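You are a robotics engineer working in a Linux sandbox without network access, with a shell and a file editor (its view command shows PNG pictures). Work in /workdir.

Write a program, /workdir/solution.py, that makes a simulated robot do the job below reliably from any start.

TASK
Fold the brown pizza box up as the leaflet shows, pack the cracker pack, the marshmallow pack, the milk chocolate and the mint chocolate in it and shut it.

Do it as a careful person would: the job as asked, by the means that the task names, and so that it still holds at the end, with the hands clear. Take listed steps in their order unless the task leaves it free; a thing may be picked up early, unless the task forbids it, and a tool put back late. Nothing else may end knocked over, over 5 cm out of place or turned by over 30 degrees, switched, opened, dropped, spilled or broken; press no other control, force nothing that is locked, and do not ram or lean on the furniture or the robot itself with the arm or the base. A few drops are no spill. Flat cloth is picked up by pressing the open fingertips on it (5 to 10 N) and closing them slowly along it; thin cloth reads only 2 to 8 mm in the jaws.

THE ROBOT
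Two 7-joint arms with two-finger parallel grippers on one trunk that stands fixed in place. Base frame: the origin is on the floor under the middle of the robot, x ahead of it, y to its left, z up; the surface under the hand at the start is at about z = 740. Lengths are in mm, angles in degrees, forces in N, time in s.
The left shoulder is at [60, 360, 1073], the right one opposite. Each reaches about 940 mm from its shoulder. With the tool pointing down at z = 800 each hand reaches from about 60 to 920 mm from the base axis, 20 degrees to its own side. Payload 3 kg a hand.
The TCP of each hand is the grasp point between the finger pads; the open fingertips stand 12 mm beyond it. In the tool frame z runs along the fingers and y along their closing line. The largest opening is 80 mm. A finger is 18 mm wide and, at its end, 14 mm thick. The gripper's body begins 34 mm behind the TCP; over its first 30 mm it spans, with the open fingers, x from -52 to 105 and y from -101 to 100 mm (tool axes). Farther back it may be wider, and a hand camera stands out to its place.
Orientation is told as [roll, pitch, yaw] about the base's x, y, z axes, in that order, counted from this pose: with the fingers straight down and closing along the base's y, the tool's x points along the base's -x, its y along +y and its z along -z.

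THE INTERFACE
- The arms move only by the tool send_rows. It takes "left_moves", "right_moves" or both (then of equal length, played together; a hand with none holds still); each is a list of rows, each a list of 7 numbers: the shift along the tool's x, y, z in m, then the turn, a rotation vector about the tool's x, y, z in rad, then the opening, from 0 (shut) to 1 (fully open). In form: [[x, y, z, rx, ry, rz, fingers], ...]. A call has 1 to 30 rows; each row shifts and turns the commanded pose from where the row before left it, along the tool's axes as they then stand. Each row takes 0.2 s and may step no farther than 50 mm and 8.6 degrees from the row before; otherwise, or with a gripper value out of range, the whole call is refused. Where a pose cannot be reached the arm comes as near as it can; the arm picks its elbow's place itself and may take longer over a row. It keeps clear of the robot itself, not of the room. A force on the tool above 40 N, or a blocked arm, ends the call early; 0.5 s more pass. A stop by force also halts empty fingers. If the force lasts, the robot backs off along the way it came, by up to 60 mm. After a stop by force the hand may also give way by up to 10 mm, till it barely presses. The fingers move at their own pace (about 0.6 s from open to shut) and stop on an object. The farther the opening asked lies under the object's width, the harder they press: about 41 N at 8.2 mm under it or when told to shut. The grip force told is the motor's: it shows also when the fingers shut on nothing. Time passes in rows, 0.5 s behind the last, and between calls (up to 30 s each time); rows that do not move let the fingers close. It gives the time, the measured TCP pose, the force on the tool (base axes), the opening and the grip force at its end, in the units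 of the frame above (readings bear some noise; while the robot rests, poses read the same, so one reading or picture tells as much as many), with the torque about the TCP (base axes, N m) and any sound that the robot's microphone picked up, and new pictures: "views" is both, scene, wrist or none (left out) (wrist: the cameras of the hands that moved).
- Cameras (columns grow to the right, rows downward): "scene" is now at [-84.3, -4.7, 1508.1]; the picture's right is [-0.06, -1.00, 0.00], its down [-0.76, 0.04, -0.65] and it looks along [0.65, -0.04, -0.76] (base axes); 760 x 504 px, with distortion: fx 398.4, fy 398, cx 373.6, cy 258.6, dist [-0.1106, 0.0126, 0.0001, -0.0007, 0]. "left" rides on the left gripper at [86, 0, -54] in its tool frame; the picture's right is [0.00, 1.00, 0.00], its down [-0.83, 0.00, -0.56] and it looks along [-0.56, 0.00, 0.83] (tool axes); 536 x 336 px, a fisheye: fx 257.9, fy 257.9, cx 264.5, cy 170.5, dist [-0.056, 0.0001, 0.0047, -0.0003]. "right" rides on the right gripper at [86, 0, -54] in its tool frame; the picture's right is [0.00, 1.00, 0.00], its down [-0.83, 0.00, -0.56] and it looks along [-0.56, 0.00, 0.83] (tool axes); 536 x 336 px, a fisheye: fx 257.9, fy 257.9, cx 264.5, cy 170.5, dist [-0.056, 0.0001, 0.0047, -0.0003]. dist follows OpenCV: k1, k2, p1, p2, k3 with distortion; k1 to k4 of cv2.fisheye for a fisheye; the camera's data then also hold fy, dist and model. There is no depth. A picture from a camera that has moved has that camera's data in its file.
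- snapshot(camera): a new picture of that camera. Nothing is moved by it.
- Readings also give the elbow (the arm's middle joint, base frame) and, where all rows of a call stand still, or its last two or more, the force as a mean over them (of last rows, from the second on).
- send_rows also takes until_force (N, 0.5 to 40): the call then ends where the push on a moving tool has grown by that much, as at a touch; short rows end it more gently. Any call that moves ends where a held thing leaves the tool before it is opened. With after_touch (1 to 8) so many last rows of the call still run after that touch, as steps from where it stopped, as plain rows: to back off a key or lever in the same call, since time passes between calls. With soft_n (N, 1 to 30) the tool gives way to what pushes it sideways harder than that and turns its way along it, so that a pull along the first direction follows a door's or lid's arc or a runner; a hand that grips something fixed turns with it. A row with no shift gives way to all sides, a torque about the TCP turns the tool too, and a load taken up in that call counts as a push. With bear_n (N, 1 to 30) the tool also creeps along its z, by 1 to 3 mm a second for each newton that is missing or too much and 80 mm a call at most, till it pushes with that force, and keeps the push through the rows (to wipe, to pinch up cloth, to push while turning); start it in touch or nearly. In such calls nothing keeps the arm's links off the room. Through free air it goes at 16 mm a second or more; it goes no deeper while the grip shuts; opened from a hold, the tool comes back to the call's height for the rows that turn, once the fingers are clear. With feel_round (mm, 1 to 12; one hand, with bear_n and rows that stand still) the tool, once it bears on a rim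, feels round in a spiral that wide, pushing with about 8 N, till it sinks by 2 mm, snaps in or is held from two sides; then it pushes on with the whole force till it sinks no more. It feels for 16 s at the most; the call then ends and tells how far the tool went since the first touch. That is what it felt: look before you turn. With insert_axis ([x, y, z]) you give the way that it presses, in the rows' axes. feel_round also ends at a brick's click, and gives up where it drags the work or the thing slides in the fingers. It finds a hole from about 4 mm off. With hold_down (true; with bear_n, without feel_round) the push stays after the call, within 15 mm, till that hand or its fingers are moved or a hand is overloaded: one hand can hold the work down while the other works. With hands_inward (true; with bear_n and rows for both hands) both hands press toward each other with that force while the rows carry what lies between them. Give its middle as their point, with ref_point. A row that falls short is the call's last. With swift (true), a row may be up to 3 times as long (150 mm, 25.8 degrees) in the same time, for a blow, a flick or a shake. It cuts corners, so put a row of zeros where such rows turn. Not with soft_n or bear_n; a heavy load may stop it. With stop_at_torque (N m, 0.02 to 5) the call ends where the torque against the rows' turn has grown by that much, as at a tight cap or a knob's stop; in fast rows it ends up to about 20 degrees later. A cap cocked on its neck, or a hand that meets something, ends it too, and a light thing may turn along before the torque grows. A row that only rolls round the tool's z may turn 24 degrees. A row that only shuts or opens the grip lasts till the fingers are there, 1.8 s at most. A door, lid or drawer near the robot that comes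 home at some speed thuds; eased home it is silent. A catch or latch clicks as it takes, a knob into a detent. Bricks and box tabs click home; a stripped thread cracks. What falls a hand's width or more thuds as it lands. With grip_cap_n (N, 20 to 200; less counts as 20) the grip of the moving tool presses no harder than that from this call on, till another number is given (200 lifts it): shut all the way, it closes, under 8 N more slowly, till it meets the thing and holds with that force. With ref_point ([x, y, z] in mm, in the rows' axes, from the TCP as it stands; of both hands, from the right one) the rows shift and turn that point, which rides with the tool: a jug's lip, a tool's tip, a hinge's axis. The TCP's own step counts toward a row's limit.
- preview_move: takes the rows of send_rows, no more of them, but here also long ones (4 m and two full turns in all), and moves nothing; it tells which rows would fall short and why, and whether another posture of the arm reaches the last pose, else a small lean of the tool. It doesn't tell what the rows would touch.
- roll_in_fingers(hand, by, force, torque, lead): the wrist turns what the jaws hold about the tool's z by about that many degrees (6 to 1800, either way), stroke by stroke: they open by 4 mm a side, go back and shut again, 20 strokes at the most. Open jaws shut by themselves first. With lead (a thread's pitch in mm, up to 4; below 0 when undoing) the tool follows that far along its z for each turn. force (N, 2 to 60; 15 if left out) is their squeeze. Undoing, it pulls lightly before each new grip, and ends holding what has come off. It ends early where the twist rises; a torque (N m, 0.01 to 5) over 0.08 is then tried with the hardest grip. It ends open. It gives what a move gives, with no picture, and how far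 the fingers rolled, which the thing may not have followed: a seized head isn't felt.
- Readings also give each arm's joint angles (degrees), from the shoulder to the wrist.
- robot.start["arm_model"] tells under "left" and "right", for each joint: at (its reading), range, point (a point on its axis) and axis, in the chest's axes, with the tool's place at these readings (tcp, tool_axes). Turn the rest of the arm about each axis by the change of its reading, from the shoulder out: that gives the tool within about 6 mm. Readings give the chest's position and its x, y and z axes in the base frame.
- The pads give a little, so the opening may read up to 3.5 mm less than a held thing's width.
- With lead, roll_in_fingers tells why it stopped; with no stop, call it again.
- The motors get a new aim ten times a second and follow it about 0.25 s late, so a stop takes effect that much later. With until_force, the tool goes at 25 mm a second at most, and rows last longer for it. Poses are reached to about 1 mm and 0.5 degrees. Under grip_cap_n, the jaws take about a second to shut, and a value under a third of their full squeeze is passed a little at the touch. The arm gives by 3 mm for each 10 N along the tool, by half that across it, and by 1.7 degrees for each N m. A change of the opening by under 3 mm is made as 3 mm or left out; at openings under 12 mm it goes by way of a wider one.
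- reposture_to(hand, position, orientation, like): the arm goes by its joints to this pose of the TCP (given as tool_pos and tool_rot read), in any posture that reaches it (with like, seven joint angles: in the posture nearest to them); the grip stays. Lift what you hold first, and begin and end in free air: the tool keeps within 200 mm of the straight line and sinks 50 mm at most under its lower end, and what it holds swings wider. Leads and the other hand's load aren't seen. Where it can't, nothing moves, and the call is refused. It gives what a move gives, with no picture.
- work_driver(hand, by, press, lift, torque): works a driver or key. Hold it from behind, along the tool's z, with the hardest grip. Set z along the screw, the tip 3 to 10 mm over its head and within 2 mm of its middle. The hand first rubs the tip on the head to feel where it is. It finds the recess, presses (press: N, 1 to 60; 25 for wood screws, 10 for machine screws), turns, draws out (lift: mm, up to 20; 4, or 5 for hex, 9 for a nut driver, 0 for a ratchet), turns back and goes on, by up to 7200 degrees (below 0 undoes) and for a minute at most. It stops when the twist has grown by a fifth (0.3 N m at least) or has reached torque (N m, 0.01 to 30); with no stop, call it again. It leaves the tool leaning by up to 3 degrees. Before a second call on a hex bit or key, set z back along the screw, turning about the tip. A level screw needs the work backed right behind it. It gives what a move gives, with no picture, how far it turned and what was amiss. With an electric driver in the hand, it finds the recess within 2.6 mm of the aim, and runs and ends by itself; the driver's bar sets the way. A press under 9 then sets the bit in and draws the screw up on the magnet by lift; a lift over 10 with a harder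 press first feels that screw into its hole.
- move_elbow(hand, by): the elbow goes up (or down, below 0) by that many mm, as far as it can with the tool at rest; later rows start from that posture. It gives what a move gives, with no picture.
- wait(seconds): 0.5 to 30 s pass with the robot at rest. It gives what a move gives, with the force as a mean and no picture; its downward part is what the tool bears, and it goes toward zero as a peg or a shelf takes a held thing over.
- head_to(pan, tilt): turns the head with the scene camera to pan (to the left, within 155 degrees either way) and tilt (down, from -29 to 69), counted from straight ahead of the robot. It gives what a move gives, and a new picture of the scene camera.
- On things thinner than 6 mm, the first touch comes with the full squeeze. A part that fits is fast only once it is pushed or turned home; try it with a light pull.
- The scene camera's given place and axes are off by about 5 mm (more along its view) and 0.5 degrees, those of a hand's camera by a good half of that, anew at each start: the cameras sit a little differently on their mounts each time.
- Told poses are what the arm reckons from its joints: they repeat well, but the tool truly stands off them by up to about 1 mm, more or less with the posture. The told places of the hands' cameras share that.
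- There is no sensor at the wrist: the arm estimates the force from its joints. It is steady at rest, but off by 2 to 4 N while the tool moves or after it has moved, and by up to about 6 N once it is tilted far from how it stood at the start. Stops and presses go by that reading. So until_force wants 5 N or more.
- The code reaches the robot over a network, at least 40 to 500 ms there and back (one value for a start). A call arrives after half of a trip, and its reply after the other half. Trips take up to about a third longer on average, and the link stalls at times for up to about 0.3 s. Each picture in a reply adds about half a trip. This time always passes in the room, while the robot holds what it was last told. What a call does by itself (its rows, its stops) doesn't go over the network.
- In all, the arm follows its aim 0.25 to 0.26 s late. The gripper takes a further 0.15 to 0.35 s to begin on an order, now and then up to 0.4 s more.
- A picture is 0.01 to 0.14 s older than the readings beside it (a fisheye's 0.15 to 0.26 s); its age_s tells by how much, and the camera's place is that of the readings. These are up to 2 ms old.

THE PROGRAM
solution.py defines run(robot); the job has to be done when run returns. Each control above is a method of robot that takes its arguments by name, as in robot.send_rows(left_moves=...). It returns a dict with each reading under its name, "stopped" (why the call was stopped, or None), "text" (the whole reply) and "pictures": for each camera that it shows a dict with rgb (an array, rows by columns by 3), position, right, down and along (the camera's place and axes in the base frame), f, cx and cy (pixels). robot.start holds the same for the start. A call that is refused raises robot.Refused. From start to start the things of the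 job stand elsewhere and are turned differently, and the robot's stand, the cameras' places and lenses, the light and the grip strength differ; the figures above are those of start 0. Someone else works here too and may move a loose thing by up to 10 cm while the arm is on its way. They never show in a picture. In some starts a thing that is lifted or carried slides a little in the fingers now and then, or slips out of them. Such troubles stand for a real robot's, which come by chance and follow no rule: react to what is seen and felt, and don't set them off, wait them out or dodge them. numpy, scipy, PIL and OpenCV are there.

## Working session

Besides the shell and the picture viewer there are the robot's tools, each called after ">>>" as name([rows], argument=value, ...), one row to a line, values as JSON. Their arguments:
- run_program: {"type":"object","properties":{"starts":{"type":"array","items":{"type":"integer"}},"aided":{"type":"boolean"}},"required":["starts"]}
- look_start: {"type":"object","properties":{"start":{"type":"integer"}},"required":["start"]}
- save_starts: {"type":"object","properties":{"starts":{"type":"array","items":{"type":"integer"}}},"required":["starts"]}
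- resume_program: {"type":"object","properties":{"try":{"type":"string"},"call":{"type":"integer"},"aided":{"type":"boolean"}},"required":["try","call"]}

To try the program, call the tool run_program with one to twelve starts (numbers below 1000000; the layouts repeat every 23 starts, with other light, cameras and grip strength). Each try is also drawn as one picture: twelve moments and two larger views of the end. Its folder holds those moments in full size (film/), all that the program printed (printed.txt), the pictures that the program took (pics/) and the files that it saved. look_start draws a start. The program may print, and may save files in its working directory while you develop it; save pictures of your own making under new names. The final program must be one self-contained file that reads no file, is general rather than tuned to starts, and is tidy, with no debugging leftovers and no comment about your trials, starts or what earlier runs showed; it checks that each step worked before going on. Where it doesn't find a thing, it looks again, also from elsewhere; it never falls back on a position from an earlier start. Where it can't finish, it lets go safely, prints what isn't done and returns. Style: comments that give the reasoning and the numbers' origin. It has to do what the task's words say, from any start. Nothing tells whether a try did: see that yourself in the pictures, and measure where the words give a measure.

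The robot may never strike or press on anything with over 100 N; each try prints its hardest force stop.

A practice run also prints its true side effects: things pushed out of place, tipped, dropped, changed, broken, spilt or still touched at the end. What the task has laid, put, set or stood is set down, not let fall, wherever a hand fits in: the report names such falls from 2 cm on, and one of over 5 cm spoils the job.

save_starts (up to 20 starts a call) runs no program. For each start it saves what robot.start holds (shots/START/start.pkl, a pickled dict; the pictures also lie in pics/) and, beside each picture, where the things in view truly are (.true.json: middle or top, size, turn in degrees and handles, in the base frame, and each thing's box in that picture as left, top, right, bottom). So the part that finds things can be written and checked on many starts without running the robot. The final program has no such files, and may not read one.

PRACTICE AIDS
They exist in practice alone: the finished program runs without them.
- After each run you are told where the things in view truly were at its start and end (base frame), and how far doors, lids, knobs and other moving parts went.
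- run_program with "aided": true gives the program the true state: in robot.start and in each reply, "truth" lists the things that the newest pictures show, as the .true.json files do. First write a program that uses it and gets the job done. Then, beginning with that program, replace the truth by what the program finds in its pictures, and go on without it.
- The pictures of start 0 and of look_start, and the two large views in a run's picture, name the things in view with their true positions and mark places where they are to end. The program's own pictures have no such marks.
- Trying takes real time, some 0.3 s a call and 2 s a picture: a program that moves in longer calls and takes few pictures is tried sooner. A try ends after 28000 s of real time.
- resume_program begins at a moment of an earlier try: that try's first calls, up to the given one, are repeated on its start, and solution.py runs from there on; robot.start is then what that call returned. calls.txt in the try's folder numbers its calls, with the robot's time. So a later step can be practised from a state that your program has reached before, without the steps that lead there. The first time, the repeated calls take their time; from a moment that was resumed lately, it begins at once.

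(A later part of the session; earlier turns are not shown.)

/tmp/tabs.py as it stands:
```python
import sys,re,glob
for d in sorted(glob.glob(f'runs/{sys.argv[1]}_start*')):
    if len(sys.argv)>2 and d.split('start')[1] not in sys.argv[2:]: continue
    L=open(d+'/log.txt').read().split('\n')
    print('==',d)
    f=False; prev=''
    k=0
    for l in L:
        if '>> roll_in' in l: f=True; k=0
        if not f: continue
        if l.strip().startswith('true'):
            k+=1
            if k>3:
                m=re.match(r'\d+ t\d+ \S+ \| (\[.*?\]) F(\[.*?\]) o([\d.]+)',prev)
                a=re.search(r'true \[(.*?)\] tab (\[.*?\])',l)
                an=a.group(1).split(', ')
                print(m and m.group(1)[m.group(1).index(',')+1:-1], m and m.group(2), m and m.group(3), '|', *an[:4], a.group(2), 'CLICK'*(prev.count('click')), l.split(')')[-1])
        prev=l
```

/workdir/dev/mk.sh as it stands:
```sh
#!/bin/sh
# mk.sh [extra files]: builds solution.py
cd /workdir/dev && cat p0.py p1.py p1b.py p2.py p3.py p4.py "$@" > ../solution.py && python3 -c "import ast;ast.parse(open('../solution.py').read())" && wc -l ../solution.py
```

>>> run_program(starts=[219,105,107,110,108,104,113,58], aided=true)

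```text
start 219: the program ran to its end; ended at 452 s after 243 calls; force stops 1, the hardest at 46 N; side effects: none; picture: runs/074_start219/film.png
truly, at the start (base frame, mm): brown pizza box middle [554.0, -113.0, 741.0], turned -139.0 degrees; cracker pack middle [813.0, -21.0, 751.0], turned -138.0 degrees; brown pizza box inside top [555.0, -115.0, 743.0], turned -139.0 degrees; marshmallow pack middle [694.0, 20.0, 752.0], turned -173.0 degrees; milk chocolate middle [639.0, 167.0, 748.0], turned -98.0 degrees; mint chocolate middle [547.0, 111.0, 748.0], turned -155.0 degrees; brown pizza box right side middle [476.0, -181.0, 741.0], turned to 0.0 degrees (shut 90.0, open 0.0); brown pizza box right back ear middle [547.0, -262.0, 741.0], turned to 0.0 degrees (shut 90.0, open 0.0); brown pizza box back wall middle [625.0, -195.0, 741.0], turned to -0.0 degrees (shut 90.0, open 0.0); brown pizza box right front ear middle [404.0, -98.0, 741.0], turned to -0.0 degrees (shut 90.0, open 0.0); brown pizza box left front ear middle [559.0, 37.0, 741.0], turned to -0.0 degrees (shut 90.0, open 0.0); brown pizza box right lid wing middle [624.0, -336.0, 741.0], turned to 0.0 degrees (shut 90.0, open 0.0); brown pizza box front wall middle [483.0, -32.0, 741.0], turned to -0.0 degrees (shut 90.0, open 0.0); brown pizza box lid middle [692.0, -273.0, 741.0], turned to 0.0 degrees (shut 90.0, open 0.0); brown pizza box left side middle [632.0, -46.0, 741.0], turned to 0.0 degrees (shut 90.0, open 0.0); brown pizza box left back ear middle [702.0, -127.0, 741.0], turned to 0.0 degrees (shut 90.0, open 0.0)
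truly, at the end (base frame, mm): brown pizza box middle [448.0, -31.0, 742.0], turned -88.0 degrees; cracker pack middle [743.0, 265.0, 751.0], turned -138.0 degrees; brown pizza box inside top [449.0, -31.0, 743.0], turned -88.0 degrees; marshmallow pack middle [767.0, 151.0, 752.0], turned -173.0 degrees; milk chocolate middle [652.0, 179.0, 748.0], turned -99.0 degrees; mint chocolate middle [559.0, 151.0, 748.0], turned -154.0 degrees; brown pizza box right side middle [450.0, -110.0, 766.0], turned to 89.0 degrees (shut 90.0, open 0.0); brown pizza box right back ear middle [533.0, -81.0, 766.0], turned to 83.7 degrees (shut 90.0, open 0.0); leaflet middle [862.0, -431.0, 873.0], turned -135.0 degrees; brown pizza box left side middle [445.0, 48.0, 766.0], turned to 89.0 degrees (shut 90.0, open 0.0)
truly, parts that move: brown pizza box right side turns from 90 (shut) to 0 (open) degrees: 0 at the start, 0 to 140.7 on the way, 89 at the end; brown pizza box right back ear turns from 90 (shut) to 0 (open) degrees: 0 at the start, -9.5 to 147.9 on the way, 83.7 at the end; brown pizza box back wall turns from 90 (shut) to 0 (open) degrees: -0 at the start, -1.1 to 0.9 on the way, -0.2 at the end; brown pizza box right front ear turns from 90 (shut) to 0 (open) degrees: -0 at the start, -9.2 to 148.9 on the way, 89.6 at the end; brown pizza box left front ear turns from 90 (shut) to 0 (open) degrees: -0 at the start, -7.9 to 147.8 on the way, 89.6 at the end; brown pizza box right lid wing turns from 90 (shut) to 0 (open) degrees: 0 at the start, 0 to 0.1 on the way, 0.1 at the end; brown pizza box front wall turns from 90 (shut) to 0 (open) degrees: -0 at the start, -0 to 91.2 on the way, 89.4 at the end; brown pizza box lid turns from 90 (shut) to 0 (open) degrees: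 0 at the start, -0.2 to 0.2 on the way, 0.2 at the end
survey 13 t19; set_out 111 t192; 132 ['push_over'] stopped in row 7 (left hand): the force on the tool passed i
fold_sides 145 t275; fold_ears 179 t343; fold_front 239 t441; Stopped at folding the wings: practice ends.  Not done: folding the wings, folding the flap, packing, shutting the lid.
let_go 241 t445;

start 105: the program ran to its end; ended at 370 s after 194 calls; force stops 0; side effects: none; picture: runs/074_start105/film.png
truly, at the start (base frame, mm): brown pizza box middle [542.0, -115.0, 741.0], turned -142.0 degrees; cracker pack middle [821.0, -51.0, 751.0], turned -45.0 degrees; brown pizza box inside top [543.0, -116.0, 743.0], turned -142.0 degrees; marshmallow pack middle [721.0, 11.0, 752.0], turned -46.0 degrees; milk chocolate middle [679.0, 158.0, 748.0], turned -72.0 degrees; mint chocolate middle [565.0, 131.0, 748.0], turned -14.0 degrees; brown pizza box back wall middle [609.0, -200.0, 741.0], turned to -0.0 degrees (shut 90.0, open 0.0); brown pizza box right back ear middle [528.0, -263.0, 741.0], turned to 0.0 degrees (shut 90.0, open 0.0); brown pizza box lid middle [673.0, -280.0, 741.0], turned to 0.0 degrees (shut 90.0, open 0.0); brown pizza box right lid wing middle [602.0, -341.0, 741.0], turned to 0.0 degrees (shut 90.0, open 0.0); brown pizza box right side middle [461.0, -179.0, 741.0], turned to 0.0 degrees (shut 90.0, open 0.0); brown pizza box left back ear middle [690.0, -135.0, 741.0], turned to 0.0 degrees (shut 90.0, open 0.0); brown pizza box left lid wing middle [748.0, -225.0, 741.0], turned to 0.0 degrees (shut 90.0, open 0.0); brown pizza box left side middle [623.0, -51.0, 741.0], turned to 0.0 degrees (shut 90.0, open 0.0); brown pizza box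 lid flap middle [734.0, -358.0, 741.0], turned to 0.0 degrees (shut 90.0, open 0.0); brown pizza box front wall middle [475.0, -30.0, 741.0], turned to -0.0 degrees (shut 90.0, open 0.0)
truly, at the end (base frame, mm): brown pizza box middle [448.0, -36.0, 742.0], turned -89.0 degrees; cracker pack middle [813.0, 239.0, 751.0], turned -45.0 degrees; brown pizza box inside top [450.0, -36.0, 743.0], turned -89.0 degrees; marshmallow pack middle [788.0, 135.0, 752.0], turned -46.0 degrees; milk chocolate middle [679.0, 158.0, 748.0], turned -72.0 degrees; mint chocolate middle [565.0, 131.0, 748.0], turned -14.0 degrees; brown pizza box right side middle [450.0, -116.0, 766.0], turned to 89.2 degrees (shut 90.0, open 0.0); brown pizza box right back ear middle [533.0, -88.0, 766.0], turned to 83.9 degrees (shut 90.0, open 0.0); brown pizza box right lid wing middle [664.0, -126.0, 742.0], turned to 0.1 degrees (shut 90.0, open 0.0)
truly, parts that move: brown pizza box back wall turns from 90 (shut) to 0 (open) degrees: -0 at the start, -1.2 to 2.8 on the way, -0.1 at the end; brown pizza box right back ear turns from 90 (shut) to 0 (open) degrees: 0 at the start, -9 to 148.3 on the way, 83.9 at the end; brown pizza box lid turns from 90 (shut) to 0 (open) degrees: 0 at the start, 0 to 1 on the way, 0.1 at the end; brown pizza box right lid wing turns from 90 (shut) to 0 (open) degrees: 0 at the start, 0 to 0.2 on the way, 0.1 at the end; brown pizza box right side turns from 90 (shut) to 0 (open) degrees: 0 at the start, 0 to 140.4 on the way, 89.2 at the end; brown pizza box left back ear turns from 90 (shut) to 0 (open) degrees: 0 at the start, -6.7 to 148.2 on the way, 86.9 at the end; brown pizza box left lid wing turns from 90 (shut) to 0 (open) degrees: 0 at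 the start, 0 to 0.1 on the way, 0.1 at the end; brown pizza box left side turns from 90 (shut) to 0 (open) degrees: 0 at the start, 0 to 139.1 on the way, 89.2 at the end
survey 13 t19; set_out 64 t109; fold_sides 95 t188; fold_ears 129 t258; 166 ['press_tabs'] stopped in row 4 (left hand): the held thing left the tool; 
fold_front 190 t359; Stopped at folding the wings: practice ends.  Not done: folding the wings, folding the flap, packing, shutting the lid.
let_go 192 t363;

start 107: the program ran to its end; ended at 432 s after 231 calls; force stops 0; side effects: none; picture: runs/074_start107/film.png
truly, at the start (base frame, mm): brown pizza box middle [518.0, -94.0, 741.0], turned -110.0 degrees; cracker pack middle [852.0, 61.0, 751.0], turned 169.0 degrees; brown pizza box inside top [520.0, -95.0, 743.0], turned -110.0 degrees; marshmallow pack middle [705.0, 227.0, 752.0], turned -7.0 degrees; milk chocolate middle [610.0, 123.0, 748.0], turned -18.0 degrees; mint chocolate middle [694.0, 71.0, 748.0], turned 69.0 degrees; brown pizza box right back ear middle [584.0, -228.0, 741.0], turned to 0.0 degrees (shut 90.0, open 0.0); brown pizza box right lid wing middle [688.0, -255.0, 741.0], turned to 0.0 degrees (shut 90.0, open 0.0); brown pizza box back wall middle [620.0, -131.0, 741.0], turned to -0.0 degrees (shut 90.0, open 0.0); brown pizza box lid middle [717.0, -167.0, 741.0], turned to 0.0 degrees (shut 90.0, open 0.0); brown pizza box right side middle [483.0, -191.0, 741.0], turned to 0.0 degrees (shut 90.0, open 0.0); brown pizza box lid flap middle [809.0, -200.0, 741.0], turned to 0.0 degrees (shut 90.0, open 0.0); brown pizza box left front ear middle [450.0, 40.0, 741.0], turned to -0.0 degrees (shut 90.0, open 0.0); brown pizza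 box left lid wing middle [751.0, -80.0, 741.0], turned to 0.0 degrees (shut 90.0, open 0.0); brown pizza box left side middle [553.0, 3.0, 741.0], turned to 0.0 degrees (shut 90.0, open 0.0); brown pizza box left back ear middle [654.0, -35.0, 741.0], turned to 0.0 degrees (shut 90.0, open 0.0)
truly, at the end (base frame, mm): brown pizza box middle [498.0, -113.0, 742.0], turned -85.0 degrees; cracker pack middle [821.0, 302.0, 751.0], turned 168.0 degrees; brown pizza box inside top [500.0, -113.0, 743.0], turned -85.0 degrees; marshmallow pack middle [707.0, 231.0, 752.0], turned -7.0 degrees; milk chocolate middle [610.0, 123.0, 748.0], turned -18.0 degrees; mint chocolate middle [707.0, 125.0, 748.0], turned 70.0 degrees; brown pizza box right side middle [505.0, -192.0, 766.0], turned to 89.1 degrees (shut 90.0, open 0.0); brown pizza box wall top middle [417.0, -120.0, 790.0], turned to 87.6 degrees (shut 90.0, open 0.0); brown pizza box right back ear middle [586.0, -158.0, 766.0], turned to 83.8 degrees (shut 90.0, open 0.0); brown pizza box inner wall middle [421.0, -120.0, 766.0], turned to 91.5 degrees (shut 90.0, open 0.0); brown pizza box front wall middle [414.0, -120.0, 766.0], turned to 89.4 degrees (shut 90.0, open 0.0); brown pizza box back wall middle [606.0, -104.0, 742.0], turned to -0.2 degrees (shut 90.0, open 0.0); brown pizza box right lid wing middle [719.0, -188.0, 742.0], turned to 0.2 degrees (shut 90.0, open 0.0)
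truly, parts that move: brown pizza box right back ear turns from 90 (shut) to 0 (open) degrees: 0 at the start, -9.8 to 148 on the way, 83.8 at the end; brown pizza box right lid wing turns from 90 (shut) to 0 (open) degrees: 0 at the start, 0 to 0.2 on the way, 0.2 at the end; brown pizza box back wall turns from 90 (shut) to 0 (open) degrees: -0 at the start, -1.2 to 1.2 on the way, -0.2 at the end; brown pizza box lid turns from 90 (shut) to 0 (open) degrees: 0 at the start, 0 to 0.2 on the way, 0.2 at the end; brown pizza box right side turns from 90 (shut) to 0 (open) degrees: 0 at the start, 0 to 140.8 on the way, 89.1 at the end; brown pizza box lid flap turns from 90 (shut) to 0 (open) degrees: 0 at the start, 0 to 0.1 on the way, 0.1 at the end; brown pizza box left front ear turns from 90 (shut) to 0 (open) degrees: -0 at the start, -7 to 147.8 on the way, 89.6 at the end; brown pizza box left lid wing turns from 90 (shut) to 0 (open) degrees: 0 at the start, 0 to 0.1 on the way, 0.1 at the end
survey 13 t20; 51 ['lay_aside'] stopped in row 4 (left hand): the held thing left the tool; 
The cracker pack slipped out.
set_out 99 t163; fold_sides 131 t245; fold_ears 165 t317; 200 ['press_tabs'] stopped in row 2 (left hand): the held thing left the tool; 
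203 ['press_tabs'] stopped in row 4 (left hand): the held thing left the tool; 
fold_front 227 t422; Stopped at folding the wings: practice ends.  Not done: folding the wings, folding the flap, packing, shutting the lid.
let_go 229 t426;

start 110: the program ran to its end; ended at 395 s after 214 calls; force stops 0; side effects: none; picture: runs/074_start110/film.png
truly, at the start (base frame, mm): brown pizza box middle [520.0, -98.0, 741.0], turned -119.0 degrees; cracker pack middle [846.0, -132.0, 751.0], turned 85.0 degrees; brown pizza box inside top [522.0, -99.0, 743.0], turned -119.0 degrees; marshmallow pack middle [788.0, 67.0, 752.0], turned 109.0 degrees; milk chocolate middle [681.0, 112.0, 748.0], turned -134.0 degrees; mint chocolate middle [764.0, 191.0, 748.0], turned 143.0 degrees; brown pizza box lid middle [705.0, -201.0, 741.0], turned to 0.0 degrees (shut 90.0, open 0.0); brown pizza box right lid wing middle [662.0, -284.0, 741.0], turned to 0.0 degrees (shut 90.0, open 0.0); brown pizza box back wall middle [615.0, -151.0, 741.0], turned to -0.0 degrees (shut 90.0, open 0.0); brown pizza box right back ear middle [564.0, -240.0, 741.0], turned to 0.0 degrees (shut 90.0, open 0.0); brown pizza box left lid wing middle [753.0, -121.0, 741.0], turned to 0.0 degrees (shut 90.0, open 0.0); brown pizza box lid flap middle [790.0, -249.0, 741.0], turned to 0.0 degrees (shut 90.0, open 0.0); brown pizza box left back ear middle [664.0, -61.0, 741.0], turned to 0.0 degrees (shut 90.0, open 0.0); brown pizza box right side middle [470.0, -188.0, 741.0], turned to 0.0 degrees (shut 90.0, open 0.0); brown pizza box left front ear middle [475.0, 46.0, 741.0], turned to -0.0 degrees (shut 90.0, open 0.0); brown pizza box left side middle [571.0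, -8.0, 741.0], turned to 0.0 degrees (shut 90.0, open 0.0)
truly, at the end (base frame, mm): brown pizza box middle [475.0, -74.0, 742.0], turned -90.0 degrees; cracker pack middle [677.0, 198.0, 751.0], turned 44.0 degrees; brown pizza box inside top [477.0, -74.0, 743.0], turned -90.0 degrees; marshmallow pack middle [771.0, 103.0, 752.0], turned 138.0 degrees; milk chocolate middle [667.0, 101.0, 748.0], turned -121.0 degrees; mint chocolate middle [764.0, 191.0, 748.0], turned 143.0 degrees; brown pizza box right side middle [476.0, -153.0, 766.0], turned to 89.1 degrees (shut 90.0, open 0.0); brown pizza box right back ear middle [559.0, -126.0, 766.0], turned to 83.8 degrees (shut 90.0, open 0.0); brown pizza box wall top middle [394.0, -75.0, 790.0], turned to 87.8 degrees (shut 90.0, open 0.0); brown pizza box inner wall middle [398.0, -75.0, 766.0], turned to 91.4 degrees (shut 90.0, open 0.0); brown pizza box front wall middle [391.0, -75.0, 766.0], turned to 89.4 degrees (shut 90.0, open 0.0); brown pizza box right lid wing middle [690.0, -166.0, 742.0], turned to 0.1 degrees (shut 90.0, open 0.0)
truly, parts that move: brown pizza box lid turns from 90 (shut) to 0 (open) degrees: 0 at the start, 0 to 0.8 on the way, 0.1 at the end; brown pizza box right lid wing turns from 90 (shut) to 0 (open) degrees: 0 at the start, 0 to 0.1 on the way, 0.1 at the end; brown pizza box back wall turns from 90 (shut) to 0 (open) degrees: -0 at the start, -1.2 to 2.9 on the way, -0.1 at the end; brown pizza box right back ear turns from 90 (shut) to 0 (open) degrees: 0 at the start, -8.6 to 148.3 on the way, 83.8 at the end; brown pizza box left lid wing turns from 90 (shut) to 0 (open) degrees: 0 at the start, 0 to 0.1 on the way, 0.1 at the end; brown pizza box lid flap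 turns from 90 (shut) to 0 (open) degrees: 0 at the start, 0 to 0.1 on the way, 0.1 at the end; brown pizza box left back ear turns from 90 (shut) to 0 (open) degrees: 0 at the start, -7.8 to 148.6 on the way, 87.2 at the end; brown pizza box right side turns from 90 (shut) to 0 (open) degrees: 0 at the start, 0 to 140.2 on the way, 89.1 at the end
survey 13 t19; set_out 81 t135; fold_sides 112 t213; fold_ears 146 t283; fold_front 210 t385; Stopped at folding the wings: practice ends.  Not done: folding the wings, folding the flap, packing, shutting the lid.
let_go 212 t389;

start 108: the program ran to its end; ended at 386 s after 211 calls; force stops 0; side effects: none; picture: runs/074_start108/film.png
truly, at the start (base frame, mm): brown pizza box middle [544.0, -37.0, 741.0], turned -138.0 degrees; cracker pack middle [735.0, 48.0, 751.0], turned -152.0 degrees; brown pizza box inside top [545.0, -39.0, 743.0], turned -138.0 degrees; marshmallow pack middle [882.0, 154.0, 752.0], turned 81.0 degrees; milk chocolate middle [528.0, 164.0, 748.0], turned 49.0 degrees; mint chocolate middle [675.0, 189.0, 748.0], turned 170.0 degrees; brown pizza box right lid wing middle [620.0, -258.0, 741.0], turned to 0.0 degrees (shut 90.0, open 0.0); brown pizza box right back ear middle [541.0, -186.0, 741.0], turned to 0.0 degrees (shut 90.0, open 0.0); brown pizza box lid middle [687.0, -193.0, 741.0], turned to 0.0 degrees (shut 90.0, open 0.0); brown pizza box back wall middle [617.0, -117.0, 741.0], turned to -0.0 degrees (shut 90.0, open 0.0); brown pizza box inner wall middle [435.0, 83.0, 741.0], turned to -0.0 degrees (shut 90.0, open 0.0); brown pizza box left front ear middle [546.0, 113.0, 741.0], turned to -0.0 degrees (shut 90.0, open 0.0); brown pizza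 box right side middle [468.0, -107.0, 741.0], turned to 0.0 degrees (shut 90.0, open 0.0); brown pizza box wall top middle [453.0, 63.0, 741.0], turned to -0.0 degrees (shut 90.0, open 0.0); brown pizza box lid flap middle [753.0, -266.0, 741.0], turned to 0.0 degrees (shut 90.0, open 0.0); brown pizza box left lid wing middle [758.0, -133.0, 741.0], turned to 0.0 degrees (shut 90.0, open 0.0)
truly, at the end (base frame, mm): brown pizza box middle [505.0, -109.0, 742.0], turned -85.0 degrees; cracker pack middle [762.0, 132.0, 751.0], turned -152.0 degrees; brown pizza box inside top [507.0, -109.0, 743.0], turned -85.0 degrees; marshmallow pack middle [805.0, 254.0, 752.0], turned 82.0 degrees; milk chocolate middle [587.0, 188.0, 748.0], turned 49.0 degrees; mint chocolate middle [675.0, 189.0, 748.0], turned 170.0 degrees; brown pizza box right side middle [512.0, -189.0, 766.0], turned to 89.1 degrees (shut 90.0, open 0.0); brown pizza box wall top middle [425.0, -116.0, 790.0], turned to 88.3 degrees (shut 90.0, open 0.0); brown pizza box right back ear middle [593.0, -155.0, 766.0], turned to 83.8 degrees (shut 90.0, open 0.0); brown pizza box inner wall middle [428.0, -116.0, 766.0], turned to 90.9 degrees (shut 90.0, open 0.0); brown pizza box front wall middle [421.0, -117.0, 766.0], turned to 89.4 degrees (shut 90.0, open 0.0); brown pizza box back wall middle [613.0, -100.0, 742.0], turned to -0.1 degrees (shut 90.0, open 0.0); brown pizza box right lid wing middle [727.0, -184.0, 742.0], turned to 0.4 degrees (shut 90.0, open 0.0)
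truly, parts that move: brown pizza box right lid wing turns from 90 (shut) to 0 (open) degrees: 0 at the start, 0 to 0.5 on the way, 0.4 at the end; brown pizza box right back ear turns from 90 (shut) to 0 (open) degrees: 0 at the start, -8.4 to 148.6 on the way, 83.8 at the end; brown pizza box lid turns from 90 (shut) to 0 (open) degrees: 0 at the start, 0 to 0.2 on the way, 0.1 at the end; brown pizza box back wall turns from 90 (shut) to 0 (open) degrees: -0 at the start, -1.1 to 1.5 on the way, -0.1 at the end; brown pizza box inner wall turns from 90 (shut) to 0 (open) degrees: -0 at the start, -0 to 107.3 on the way, 90.9 at the end; brown pizza box left front ear turns from 90 (shut) to 0 (open) degrees: -0 at the start, -7.9 to 148.4 on the way, 89.6 at the end; brown pizza box right side turns from 90 (shut) to 0 (open) degrees: 0 at the start, 0 to 140.1 on the way, 89.1 at the end; brown pizza box wall top turns from 90 (shut) to 0 (open) degrees: -0 at the start, -0 to 98.3 on the way, 88.3 at the end
survey 13 t20; set_out 79 t131; fold_sides 111 t209; fold_ears 145 t277; 172 ['roll_in'] stopped in row 4 (left hand): the held thing left the tool; 
183 ['press_tabs'] stopped in row 4 (left hand): the held thing left the tool; 
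fold_front 207 t377; Stopped at folding the wings: practice ends.  Not done: folding the wings, folding the flap, packing, shutting the lid.
let_go 209 t380;

start 104: the program ran to its end; ended at 466 s after 242 calls; force stops 0; side effects: none; picture: runs/074_start104/film.png
truly, at the start (base frame, mm): brown pizza box middle [554.0, -113.0, 741.0], turned -139.0 degrees; cracker pack middle [813.0, -21.0, 751.0], turned -138.0 degrees; brown pizza box inside top [555.0, -115.0, 743.0], turned -139.0 degrees; marshmallow pack middle [694.0, 20.0, 752.0], turned -173.0 degrees; milk chocolate middle [639.0, 167.0, 748.0], turned -98.0 degrees; mint chocolate middle [547.0, 111.0, 748.0], turned -155.0 degrees; brown pizza box right side middle [476.0, -181.0, 741.0], turned to 0.0 degrees (shut 90.0, open 0.0); brown pizza box right back ear middle [547.0, -262.0, 741.0], turned to 0.0 degrees (shut 90.0, open 0.0); brown pizza box right front ear middle [404.0, -98.0, 741.0], turned to -0.0 degrees (shut 90.0, open 0.0); brown pizza box back wall middle [625.0, -195.0, 741.0], turned to -0.0 degrees (shut 90.0, open 0.0); brown pizza box front wall middle [483.0, -32.0, 741.0], turned to -0.0 degrees (shut 90.0, open 0.0); brown pizza box wall top middle [465.0, -11.0, 741.0], turned to -0.0 degrees (shut 90.0, open 0.0); brown pizza box right lid wing middle [624.0, -336.0, 741.0], turned to 0.0 degrees (shut 90.0, open 0.0); brown pizza box inner wall middle [447.0, 9.0, 741.0], turned to 0.0 degrees (shut 90.0, open 0.0); brown pizza box left side middle [632.0, -46.0, 741.0], turned to 0.0 degrees (shut 90.0, open 0.0); brown pizza box lid middle [692.0, -273.0, 741.0], turned to 0.0 degrees (shut 90.0, open 0.0)
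truly, at the end (base frame, mm): brown pizza box middle [445.0, -33.0, 742.0], turned -90.0 degrees; cracker pack middle [751.0, 264.0, 751.0], turned -139.0 degrees; brown pizza box inside top [447.0, -33.0, 743.0], turned -90.0 degrees; marshmallow pack middle [767.0, 151.0, 752.0], turned -174.0 degrees; milk chocolate middle [653.0, 182.0, 748.0], turned -110.0 degrees; mint chocolate middle [559.0, 151.0, 748.0], turned -155.0 degrees; brown pizza box right side middle [445.0, -112.0, 766.0], turned to 89.1 degrees (shut 90.0, open 0.0); brown pizza box right back ear middle [529.0, -85.0, 766.0], turned to 83.6 degrees (shut 90.0, open 0.0); leaflet middle [862.0, -431.0, 873.0], turned -135.0 degrees; brown pizza box left side middle [444.0, 47.0, 766.0], turned to 89.2 degrees (shut 90.0, open 0.0); brown pizza box right lid wing middle [660.0, -125.0, 742.0], turned to 0.1 degrees (shut 90.0, open 0.0)
truly, parts that move: brown pizza box right side turns from 90 (shut) to 0 (open) degrees: 0 at the start, 0 to 138.7 on the way, 89.1 at the end; brown pizza box right back ear turns from 90 (shut) to 0 (open) degrees: 0 at the start, -6.2 to 147.8 on the way, 83.6 at the end; brown pizza box right front ear turns from 90 (shut) to 0 (open) degrees: -0 at the start, -6 to 148.3 on the way, 89.6 at the end; brown pizza box back wall turns from 90 (shut) to 0 (open) degrees: -0 at the start, -1.2 to 3.1 on the way, -0.2 at the end; brown pizza box front wall turns from 90 (shut) to 0 (open) degrees: -0 at the start, -0 to 91.3 on the way, 89.4 at the end; brown pizza box wall top turns from 90 (shut) to 0 (open) degrees: -0 at the start, -0 to 97.2 on the way, 88.6 at the end; brown pizza box right lid wing turns from 90 (shut) to 0 (open) degrees: 0 at the start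, 0 to 0.1 on the way, 0.1 at the end; brown pizza box inner wall turns from 90 (shut) to 0 (open) degrees: 0 at the start, 0 to 108.6 on the way, 90.5 at the end
survey 13 t20; set_out 111 t197; fold_sides 143 t278; fold_ears 177 t349; 214 ['press_tabs'] stopped in row 4 (left hand): the held thing left the tool; 
fold_front 238 t455; Stopped at folding the wings: practice ends.  Not done: folding the wings, folding the flap, packing, shutting the lid.
let_go 240 t459;

start 113: the program ran to its end; ended at 582 s after 260 calls; force stops 0; side effects: none; picture: runs/074_start113/film.png
truly, at the start (base frame, mm): brown pizza box middle [571.0, -134.0, 741.0], turned -151.0 degrees; cracker pack middle [923.0, -175.0, 751.0], turned 149.0 degrees; brown pizza box inside top [572.0, -135.0, 743.0], turned -151.0 degrees; marshmallow pack middle [798.0, 60.0, 752.0], turned 1.0 degrees; milk chocolate middle [748.0, -65.0, 748.0], turned -34.0 degrees; mint chocolate middle [663.0, 90.0, 748.0], turned -174.0 degrees; brown pizza box right back ear middle [533.0, -278.0, 741.0], turned to 0.0 degrees (shut 90.0, open 0.0); brown pizza box back wall middle [623.0, -229.0, 741.0], turned to -0.0 degrees (shut 90.0, open 0.0); brown pizza box right lid wing middle [593.0, -367.0, 741.0], turned to 0.0 degrees (shut 90.0, open 0.0); brown pizza box inner wall middle [492.0, 9.0, 741.0], turned to -0.0 degrees (shut 90.0, open 0.0); brown pizza box left front ear middle [608.0, 12.0, 741.0], turned to -0.0 degrees (shut 90.0, open 0.0); brown pizza box right side middle [480.0, -184.0, 741.0], turned to -0.0 degrees (shut 90.0, open 0.0); brown pizza box lid middle [673.0, -319.0, 741.0], turned to 0.0 degrees (shut 90.0, open 0.0); brown pizza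 box wall top middle [505.0, -15.0, 741.0], turned to -0.0 degrees (shut 90.0, open 0.0); brown pizza box front wall middle [519.0, -39.0, 741.0], turned to -0.0 degrees (shut 90.0, open 0.0); brown pizza box left back ear middle [713.0, -179.0, 741.0], turned to 0.0 degrees (shut 90.0, open 0.0)
truly, at the end (base frame, mm): brown pizza box middle [494.0, -105.0, 742.0], turned -89.0 degrees; cracker pack middle [808.0, 207.0, 751.0], turned 179.0 degrees; brown pizza box inside top [495.0, -105.0, 743.0], turned -89.0 degrees; marshmallow pack middle [781.0, 102.0, 752.0], turned 0.0 degrees; milk chocolate middle [704.0, 160.0, 748.0], turned 25.0 degrees; mint chocolate middle [678.0, 78.0, 748.0], turned -148.0 degrees; brown pizza box right side middle [495.0, -185.0, 766.0], turned to 89.1 degrees (shut 90.0, open 0.0); brown pizza box right back ear middle [577.0, -157.0, 766.0], turned to 84.7 degrees (shut 90.0, open 0.0); brown pizza box wall top middle [413.0, -106.0, 790.0], turned to 88.0 degrees (shut 90.0, open 0.0); brown pizza box inner wall middle [416.0, -106.0, 766.0], turned to 91.1 degrees (shut 90.0, open 0.0); brown pizza box front wall middle [409.0, -106.0, 766.0], turned to 89.4 degrees (shut 90.0, open 0.0); brown pizza box right lid wing middle [709.0, -196.0, 742.0], turned to 0.6 degrees (shut 90.0, open 0.0); brown pizza box back wall middle [602.0, -104.0, 742.0], turned to -0.2 degrees (shut 90.0, open 0.0)
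truly, parts that move: brown pizza box right back ear turns from 90 (shut) to 0 (open) degrees: 0 at the start, -6.1 to 148.2 on the way, 84.7 at the end; brown pizza box back wall turns from 90 (shut) to 0 (open) degrees: -0 at the start, -1.2 to 2.8 on the way, -0.2 at the end; brown pizza box right lid wing turns from 90 (shut) to 0 (open) degrees: 0 at the start, 0 to 0.8 on the way, 0.6 at the end; brown pizza box inner wall turns from 90 (shut) to 0 (open) degrees: -0 at the start, -0 to 107.8 on the way, 91.1 at the end; brown pizza box left front ear turns from 90 (shut) to 0 (open) degrees: -0 at the start, -6.7 to 148.3 on the way, 89.6 at the end; brown pizza box right side turns from 90 (shut) to 0 (open) degrees: -0 at the start, -0 to 138.7 on the way, 89.1 at the end; brown pizza box lid turns from 90 (shut) to 0 (open) degrees: 0 at the start, 0 to 0.8 on the way, 0.1 at the end; brown pizza box wall top turns from 90 (shut) to 0 (open) degrees: -0 at the start, -0 to 98.4 on the way, 88 at the end
survey 13 t25; set_out 128 t265; fold_sides 160 t357; fold_ears 194 t440; 221 ['roll_in'] stopped in row 4 (left hand): the held thing left the tool; 
232 ['press_tabs'] stopped in row 4 (left hand): the held thing left the tool; 
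fold_front 256 t569; Stopped at folding the wings: practice ends.  Not done: folding the wings, folding the flap, packing, shutting the lid.
let_go 258 t574;

start 58: the program ran to its end; ended at 498 s after 227 calls; force stops 0; side effects: none; picture: runs/074_start58/film.png
truly, at the start (base frame, mm): brown pizza box middle [554.0, -113.0, 741.0], turned -139.0 degrees; cracker pack middle [813.0, -21.0, 751.0], turned -138.0 degrees; brown pizza box inside top [555.0, -115.0, 743.0], turned -139.0 degrees; marshmallow pack middle [694.0, 20.0, 752.0], turned -173.0 degrees; milk chocolate middle [639.0, 167.0, 748.0], turned -98.0 degrees; mint chocolate middle [547.0, 111.0, 748.0], turned -155.0 degrees; brown pizza box back wall middle [625.0, -195.0, 741.0], turned to -0.0 degrees (shut 90.0, open 0.0); brown pizza box right back ear middle [547.0, -262.0, 741.0], turned to 0.0 degrees (shut 90.0, open 0.0); brown pizza box right side middle [476.0, -181.0, 741.0], turned to 0.0 degrees (shut 90.0, open 0.0); brown pizza box left back ear middle [702.0, -127.0, 741.0], turned to 0.0 degrees (shut 90.0, open 0.0); brown pizza box lid middle [692.0, -273.0, 741.0], turned to 0.0 degrees (shut 90.0, open 0.0); brown pizza box left side middle [632.0, -46.0, 741.0], turned to 0.0 degrees (shut 90.0, open 0.0); brown pizza box right lid wing middle [624.0, -336.0, 741.0], turned to 0.0 degrees (shut 90.0, open 0.0); brown pizza box front wall middle [483.0, -32.0, 741.0], turned to -0.0 degrees (shut 90.0, open 0.0); brown pizza box right front ear middle [404.0, -98.0, 741.0], turned to -0.0 degrees (shut 90.0, open 0.0); brown pizza box left lid wing middle [765.0, -214.0, 741.0], turned to 0.0 degrees (shut 90.0, open 0.0)
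truly, at the end (base frame, mm): brown pizza box middle [443.0, -32.0, 742.0], turned -90.0 degrees; cracker pack middle [796.0, 270.0, 751.0], turned -138.0 degrees; brown pizza box inside top [445.0, -32.0, 743.0], turned -90.0 degrees; marshmallow pack middle [756.0, 150.0, 752.0], turned -174.0 degrees; milk chocolate middle [639.0, 167.0, 748.0], turned -98.0 degrees; mint chocolate middle [556.0, 150.0, 748.0], turned -155.0 degrees; brown pizza box right side middle [442.0, -112.0, 766.0], turned to 89.2 degrees (shut 90.0, open 0.0); brown pizza box right back ear middle [526.0, -85.0, 766.0], turned to 84.2 degrees (shut 90.0, open 0.0); leaflet middle [862.0, -431.0, 873.0], turned -135.0 degrees; brown pizza box right lid wing middle [657.0, -127.0, 742.0], turned to 0.0 degrees (shut 90.0, open 0.0); brown pizza box left side middle [444.0, 47.0, 766.0], turned to 89.2 degrees (shut 90.0, open 0.0)
truly, parts that move: brown pizza box back wall turns from 90 (shut) to 0 (open) degrees: -0 at the start, -1.2 to 2.9 on the way, -0.2 at the end; brown pizza box right back ear turns from 90 (shut) to 0 (open) degrees: 0 at the start, -9.8 to 147.7 on the way, 84.2 at the end; brown pizza box right side turns from 90 (shut) to 0 (open) degrees: 0 at the start, 0 to 140.8 on the way, 89.2 at the end; brown pizza box left back ear turns from 90 (shut) to 0 (open) degrees: 0 at the start, -10.3 to 148 on the way, 87 at the end; brown pizza box lid turns from 90 (shut) to 0 (open) degrees: 0 at the start, 0 to 0.9 on the way, 0.1 at the end; brown pizza box left side turns from 90 (shut) to 0 (open) degrees: 0 at the start, 0 to 141 on the way, 89.2 at the end; brown pizza box right lid wing turns from 90 (shut) to 0 (open) degrees: 0 at the start, 0 to 0.3 on the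 way, 0 at the end; brown pizza box front wall turns from 90 (shut) to 0 (open) degrees: -0 at the start, -0 to 91 on the way, 89.4 at the end
survey 13 t22; set_out 98 t199; fold_sides 128 t285; fold_ears 162 t368; 199 ['press_tabs'] stopped in row 4 (left hand): the held thing left the tool; 
fold_front 223 t485; Stopped at folding the wings: practice ends.  Not done: folding the wings, folding the flap, packing, shutting the lid.
let_go 225 t490;
```

```bash
cd /workdir; python3 /tmp/tabs.py 074 | cut -c1-85
```

```text
== runs/074_start104
 -77, 24 [0, 2, 3] 25.5 | 88.8 90.1 71.5 89.2 [-61.7, 3.4]   
 -80, 24 [-1, 3, 5] 18.2 | 89.4 73.2 97.8 88.3 [-69.7, 3.3]   
 -81, 23 [-2, 0, 0] 14.0 | 89.8 69.8 108.6 88.3 [-76.1, 3.0]   
 -80, 19 [-2, -1, 14] 14.0 | 89.8 69.9 108.4 88.3 [-76.0, 3.0]   
 -80, 19 [-3, -1, 14] 9.1 | 89.9 74.7 105.6 88.6 [-77.5, 2.4]   
 -80, 19 [-3, -1, 18] 9.1 | 89.9 74.8 105.5 88.6 [-77.5, 2.3]   
 -80, 19 [-2, -1, 1] 9.4 | 89.8 75.3 104.9 88.6 [-77.4, 2.3]   
 -80, 17 [-3, -2, 15] 17.4 | 89.5 82.3 96.8 88.8 [-76.3, 1.5] CLICKCLICK  
 -79, 17 [-5, -2, 21] 21.4 | 90.1 88.5 90.6 89.1 [-76.2, 0.7]   
 -83, 24 [-1, 0, 1] 75.0 | 89.4 88.6 90.5 89.2 [-76.2, 0.8]   
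== runs/074_start105
 -77, 24 [0, 2, 3] 26.5 | 89.9 92.0 67.3 89.5 [-59.9, 3.4]   
 -79, 25 [0, 3, 4] 20.5 | 90.5 76.0 90.9 88.7 [-66.2, 3.3]   
 -81, 23 [1, 0, 0] 14.3 | 89.5 78.2 100.7 88.6 [-76.2, 2.0]   
 -80, 18 [-3, 0, 11] 14.3 | 89.7 81.2 97.9 88.8 [-76.3, 1.6] CLICKCLICK  
 -80, 18 [-2, 0, 12] 9.2 | 89.6 82.3 98.2 88.8 [-77.5, 1.5]   
 -80, 18 [-2, -1, 14] 9.2 | 89.6 82.3 98.2 88.8 [-77.5, 1.5]   
 -80, 18 [0, 0, 0] 9.4 | 89.6 82.4 98.0 88.9 [-77.4, 1.5]   
 -80, 17 [-2, -1, 12] 17.5 | 90.5 82.8 96.3 88.9 [-76.3, 1.3]   
 -79, 16 [-3, -1, 20] 21.4 | 90.5 88.4 90.7 89.2 [-76.2, 0.6]   
 -83, 23 [0, 1, -1] 75.4 | 89.4 88.7 90.5 89.2 [-76.3, 0.7]   
== runs/074_start107
 -76, 20 [1, 0, -2] 23.2 | 88.6 77.8 88.3 88.3 [-65.6, 3.9]   
 -79, 22 [0, 1, -1] 18.4 | 89.1 73.6 97.7 88.2 [-70.0, 3.3]   
 -80, 23 [0, 0, -1] 13.6 | 89.6 70.1 106.5 88.2 [-74.6, 3.0]   
 -80, 19 [-3, -1, 9] 13.6 | 89.6 70.5 106.0 88.3 [-74.5, 3.0]   
 -80, 19 [-2, -1, 9] 9.2 | 90.0 74.1 106.1 88.5 [-77.4, 2.4]   
 -80, 19 [-4, -2, 15] 9.2 | 89.9 74.3 106.0 88.5 [-77.5, 2.4]   
 -80, 19 [0, 1, -1] 9.6 | 89.8 75.2 105.1 88.6 [-77.5, 2.3]   
 -80, 18 [-1, 0, 10] 17.2 | 89.5 83.2 95.8 88.9 [-76.2, 1.4] CLICKCLICK  
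 -79, 17 [-3, 0, 16] 21.2 | 89.9 86.7 92.5 89.0 [-76.3, 0.9]   
 -83, 24 [0, 0, -1] 74.8 | 89.4 87.6 91.5 89.1 [-76.2, 0.9]   
== runs/074_start108
 -77, 22 [0, 1, 4] 27.0 | 89.9 91.5 68.0 89.4 [-60.0, 3.4]   
 -79, 22 [1, 1, 2] 21.1 | 90.5 75.8 91.2 88.7 [-66.3, 3.3]   
 -80, 23 [-1, 0, 0] 14.3 | 89.5 78.4 100.6 88.6 [-76.3, 2.0]   
 -80, 17 [-1, -2, 8] 14.3 | 89.5 80.7 98.3 88.8 [-76.2, 1.7] CLICKCLICK  
 -80, 17 [-1, 0, 9] 9.2 | 89.6 81.7 98.7 88.8 [-77.4, 1.6]   
 -80, 17 [0, -1, 11] 9.2 | 89.6 81.7 98.7 88.8 [-77.4, 1.6]   
 -80, 17 [0, 0, 2] 9.5 | 89.6 81.8 98.7 88.8 [-77.5, 1.5]   
 -80, 17 [-1, -1, 10] 17.3 | 89.5 82.0 97.1 88.8 [-76.3, 1.5]   
 -79, 16 [-4, -1, 18] 21.3 | 89.9 87.8 91.3 89.1 [-76.2, 0.8]   
 -83, 24 [-1, 0, 1] 75.1 | 89.4 88.3 90.9 89.1 [-76.3, 0.8]   
== runs/074_start110
 -75, 23 [2, 1, 2] 26.2 | 89.4 91.6 68.5 89.4 [-60.5, 3.4]   
 -77, 23 [2, 2, 4] 20.6 | 90.5 75.9 91.0 88.7 [-66.2, 3.3]   
 -79, 23 [2, 0, 0] 14.7 | 89.2 72.0 100.6 88.2 [-71.1, 3.2]   
 -79, 19 [-2, 0, 13] 15.0 | 89.2 72.2 100.5 88.2 [-71.2, 3.2]   
 -80, 19 [-3, -2, 14] 12.6 | 89.5 70.1 105.0 88.2 [-73.3, 3.2]   
 -80, 19 [-2, -2, 10] 10.8 | 89.8 69.8 108.2 88.3 [-75.7, 3.0]   
 -80, 19 [1, 0, 3] 9.1 | 89.8 73.8 106.4 88.5 [-77.5, 2.5]   
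 -80, 18 [-4, -3, 18] 9.1 | 89.8 74.0 106.2 88.5 [-77.4, 2.5]   
 -80, 18 [1, 0, 1] 9.4 | 89.8 75.2 105.0 88.6 [-77.4, 2.3]   
 -79, 17 [-4, -1, 11] 17.5 | 90.0 83.7 95.4 88.9 [-76.3, 1.3] CLICKCLICK  
 -78, 17 [-6, -2, 20] 21.3 | 90.5 87.5 91.6 89.1 [-76.3, 0.7]   
 -82, 23 [1, 0, 0] 74.9 | 89.4 87.8 91.4 89.1 [-76.3, 0.9]   
== runs/074_start113
 -76, 21 [1, 0, 4] 25.5 | 88.7 88.2 74.5 89.0 [-62.6, 3.4]   
 -79, 21 [1, 0, 3] 17.9 | 89.9 71.5 100.5 88.4 [-70.6, 3.2]   
 -81, 24 [2, 0, 1] 14.1 | 89.5 77.4 101.5 88.6 [-76.2, 2.1]   
 -80, 18 [-1, -1, 13] 14.1 | 90.0 81.2 97.8 88.8 [-76.2, 1.6] CLICKCLICK  
 -80, 18 [-2, 1, 11] 9.1 | 89.6 82.3 98.3 88.8 [-77.6, 1.5]   
 -80, 18 [2, -2, 14] 9.1 | 89.6 82.3 98.2 88.8 [-77.5, 1.5]   
 -80, 18 [0, -1, 2] 9.5 | 89.6 82.4 98.0 88.9 [-77.4, 1.5]   
 -80, 18 [3, 0, 12] 17.5 | 89.5 82.7 96.3 88.9 [-76.2, 1.5]   
 -79, 17 [-1, 0, 17] 21.3 | 90.4 87.8 91.3 89.1 [-76.2, 0.7]   
 -82, 24 [3, -1, -1] 75.2 | 89.4 88.0 91.1 89.1 [-76.2, 0.8]   
== runs/074_start219
 -75, 24 [1, 2, 4] 27.7 | 89.8 96.1 61.6 90.0 [-58.6, 3.5]   
 -78, 25 [0, 2, 7] 22.4 | 90.5 79.9 84.5 88.8 [-64.0, 3.3]   
 -80, 25 [1, 1, 2] 15.5 | 89.1 73.7 97.6 88.3 [-70.0, 3.2]   
 -79, 19 [-1, -1, 11] 16.2 | 89.1 73.6 97.8 88.3 [-70.1, 3.2]   
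 -81, 19 [0, -3, 12] 9.9 | 89.9 71.5 108.6 88.4 [-77.4, 2.7]   
 -80, 19 [-3, -2, 16] 9.2 | 89.9 72.0 108.2 88.4 [-77.5, 2.7]   
 -80, 18 [0, 0, 3] 9.4 | 89.8 73.9 106.3 88.5 [-77.4, 2.5]   
 -79, 18 [-2, 1, 10] 17.4 | 89.5 81.3 97.7 88.8 [-76.2, 1.6] CLICKCLICK  
 -79, 17 [-3, 1, 19] 21.4 | 89.5 84.6 94.5 88.9 [-76.3, 1.2]   
 -82, 25 [1, 1, 1] 75.3 | 89.4 85.5 93.6 89.0 [-76.3, 1.1]   
== runs/074_start58
 -76, 23 [0, 1, 3] 25.3 | 90.2 85.0 77.1 89.0 [-62.1, 3.4]   
 -78, 23 [0, 1, 6] 18.0 | 90.4 71.6 99.1 88.4 [-69.5, 3.2]   
 -81, 23 [-1, -1, -1] 14.5 | 89.6 70.2 106.2 88.3 [-74.4, 3.0]   
 -80, 19 [-3, -2, 12] 14.5 | 89.6 70.8 105.6 88.3 [-74.4, 3.0]   
 -80, 19 [-1, -2, 12] 9.0 | 89.8 74.3 106.0 88.5 [-77.5, 2.4]   
 -80, 19 [-4, -2, 20] 9.0 | 89.8 74.6 105.8 88.5 [-77.6, 2.4]   
 -80, 19 [0, -1, 0] 9.3 | 89.7 75.7 104.6 88.6 [-77.5, 2.3]   
 -80, 17 [-2, -1, 12] 17.2 | 89.6 83.8 95.3 88.9 [-76.3, 1.3] CLICKCLICK  
 -79, 17 [-4, -2, 18] 21.3 | 90.0 88.8 90.4 89.2 [-76.3, 0.7]   
 -82, 24 [-1, -1, -1] 74.8 | 89.4 88.9 90.3 89.2 [-76.3, 0.7]   
```

```bash
cd /workdir; cat dev/x7.py; dev/mk.sh hook.py x7.py
```

```text
# practice: true angles after every few rows of the shutting
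_TRACE.update(raise_back='right', lower_lid='right', tuck_flap='right')
_go = Job.go
def _go_split(self, hand, *poses, **k):
    if set(_stack) & {'lower_lid', 'tuck_flap'} and len(poses) > 8:
        for i in range(0, len(poses), 5): _go(self, hand, *poses[i:i + 5], **k)
    else: _go(self, hand, *poses, **k)
Job.go = _go_split
2027 ../solution.py
```

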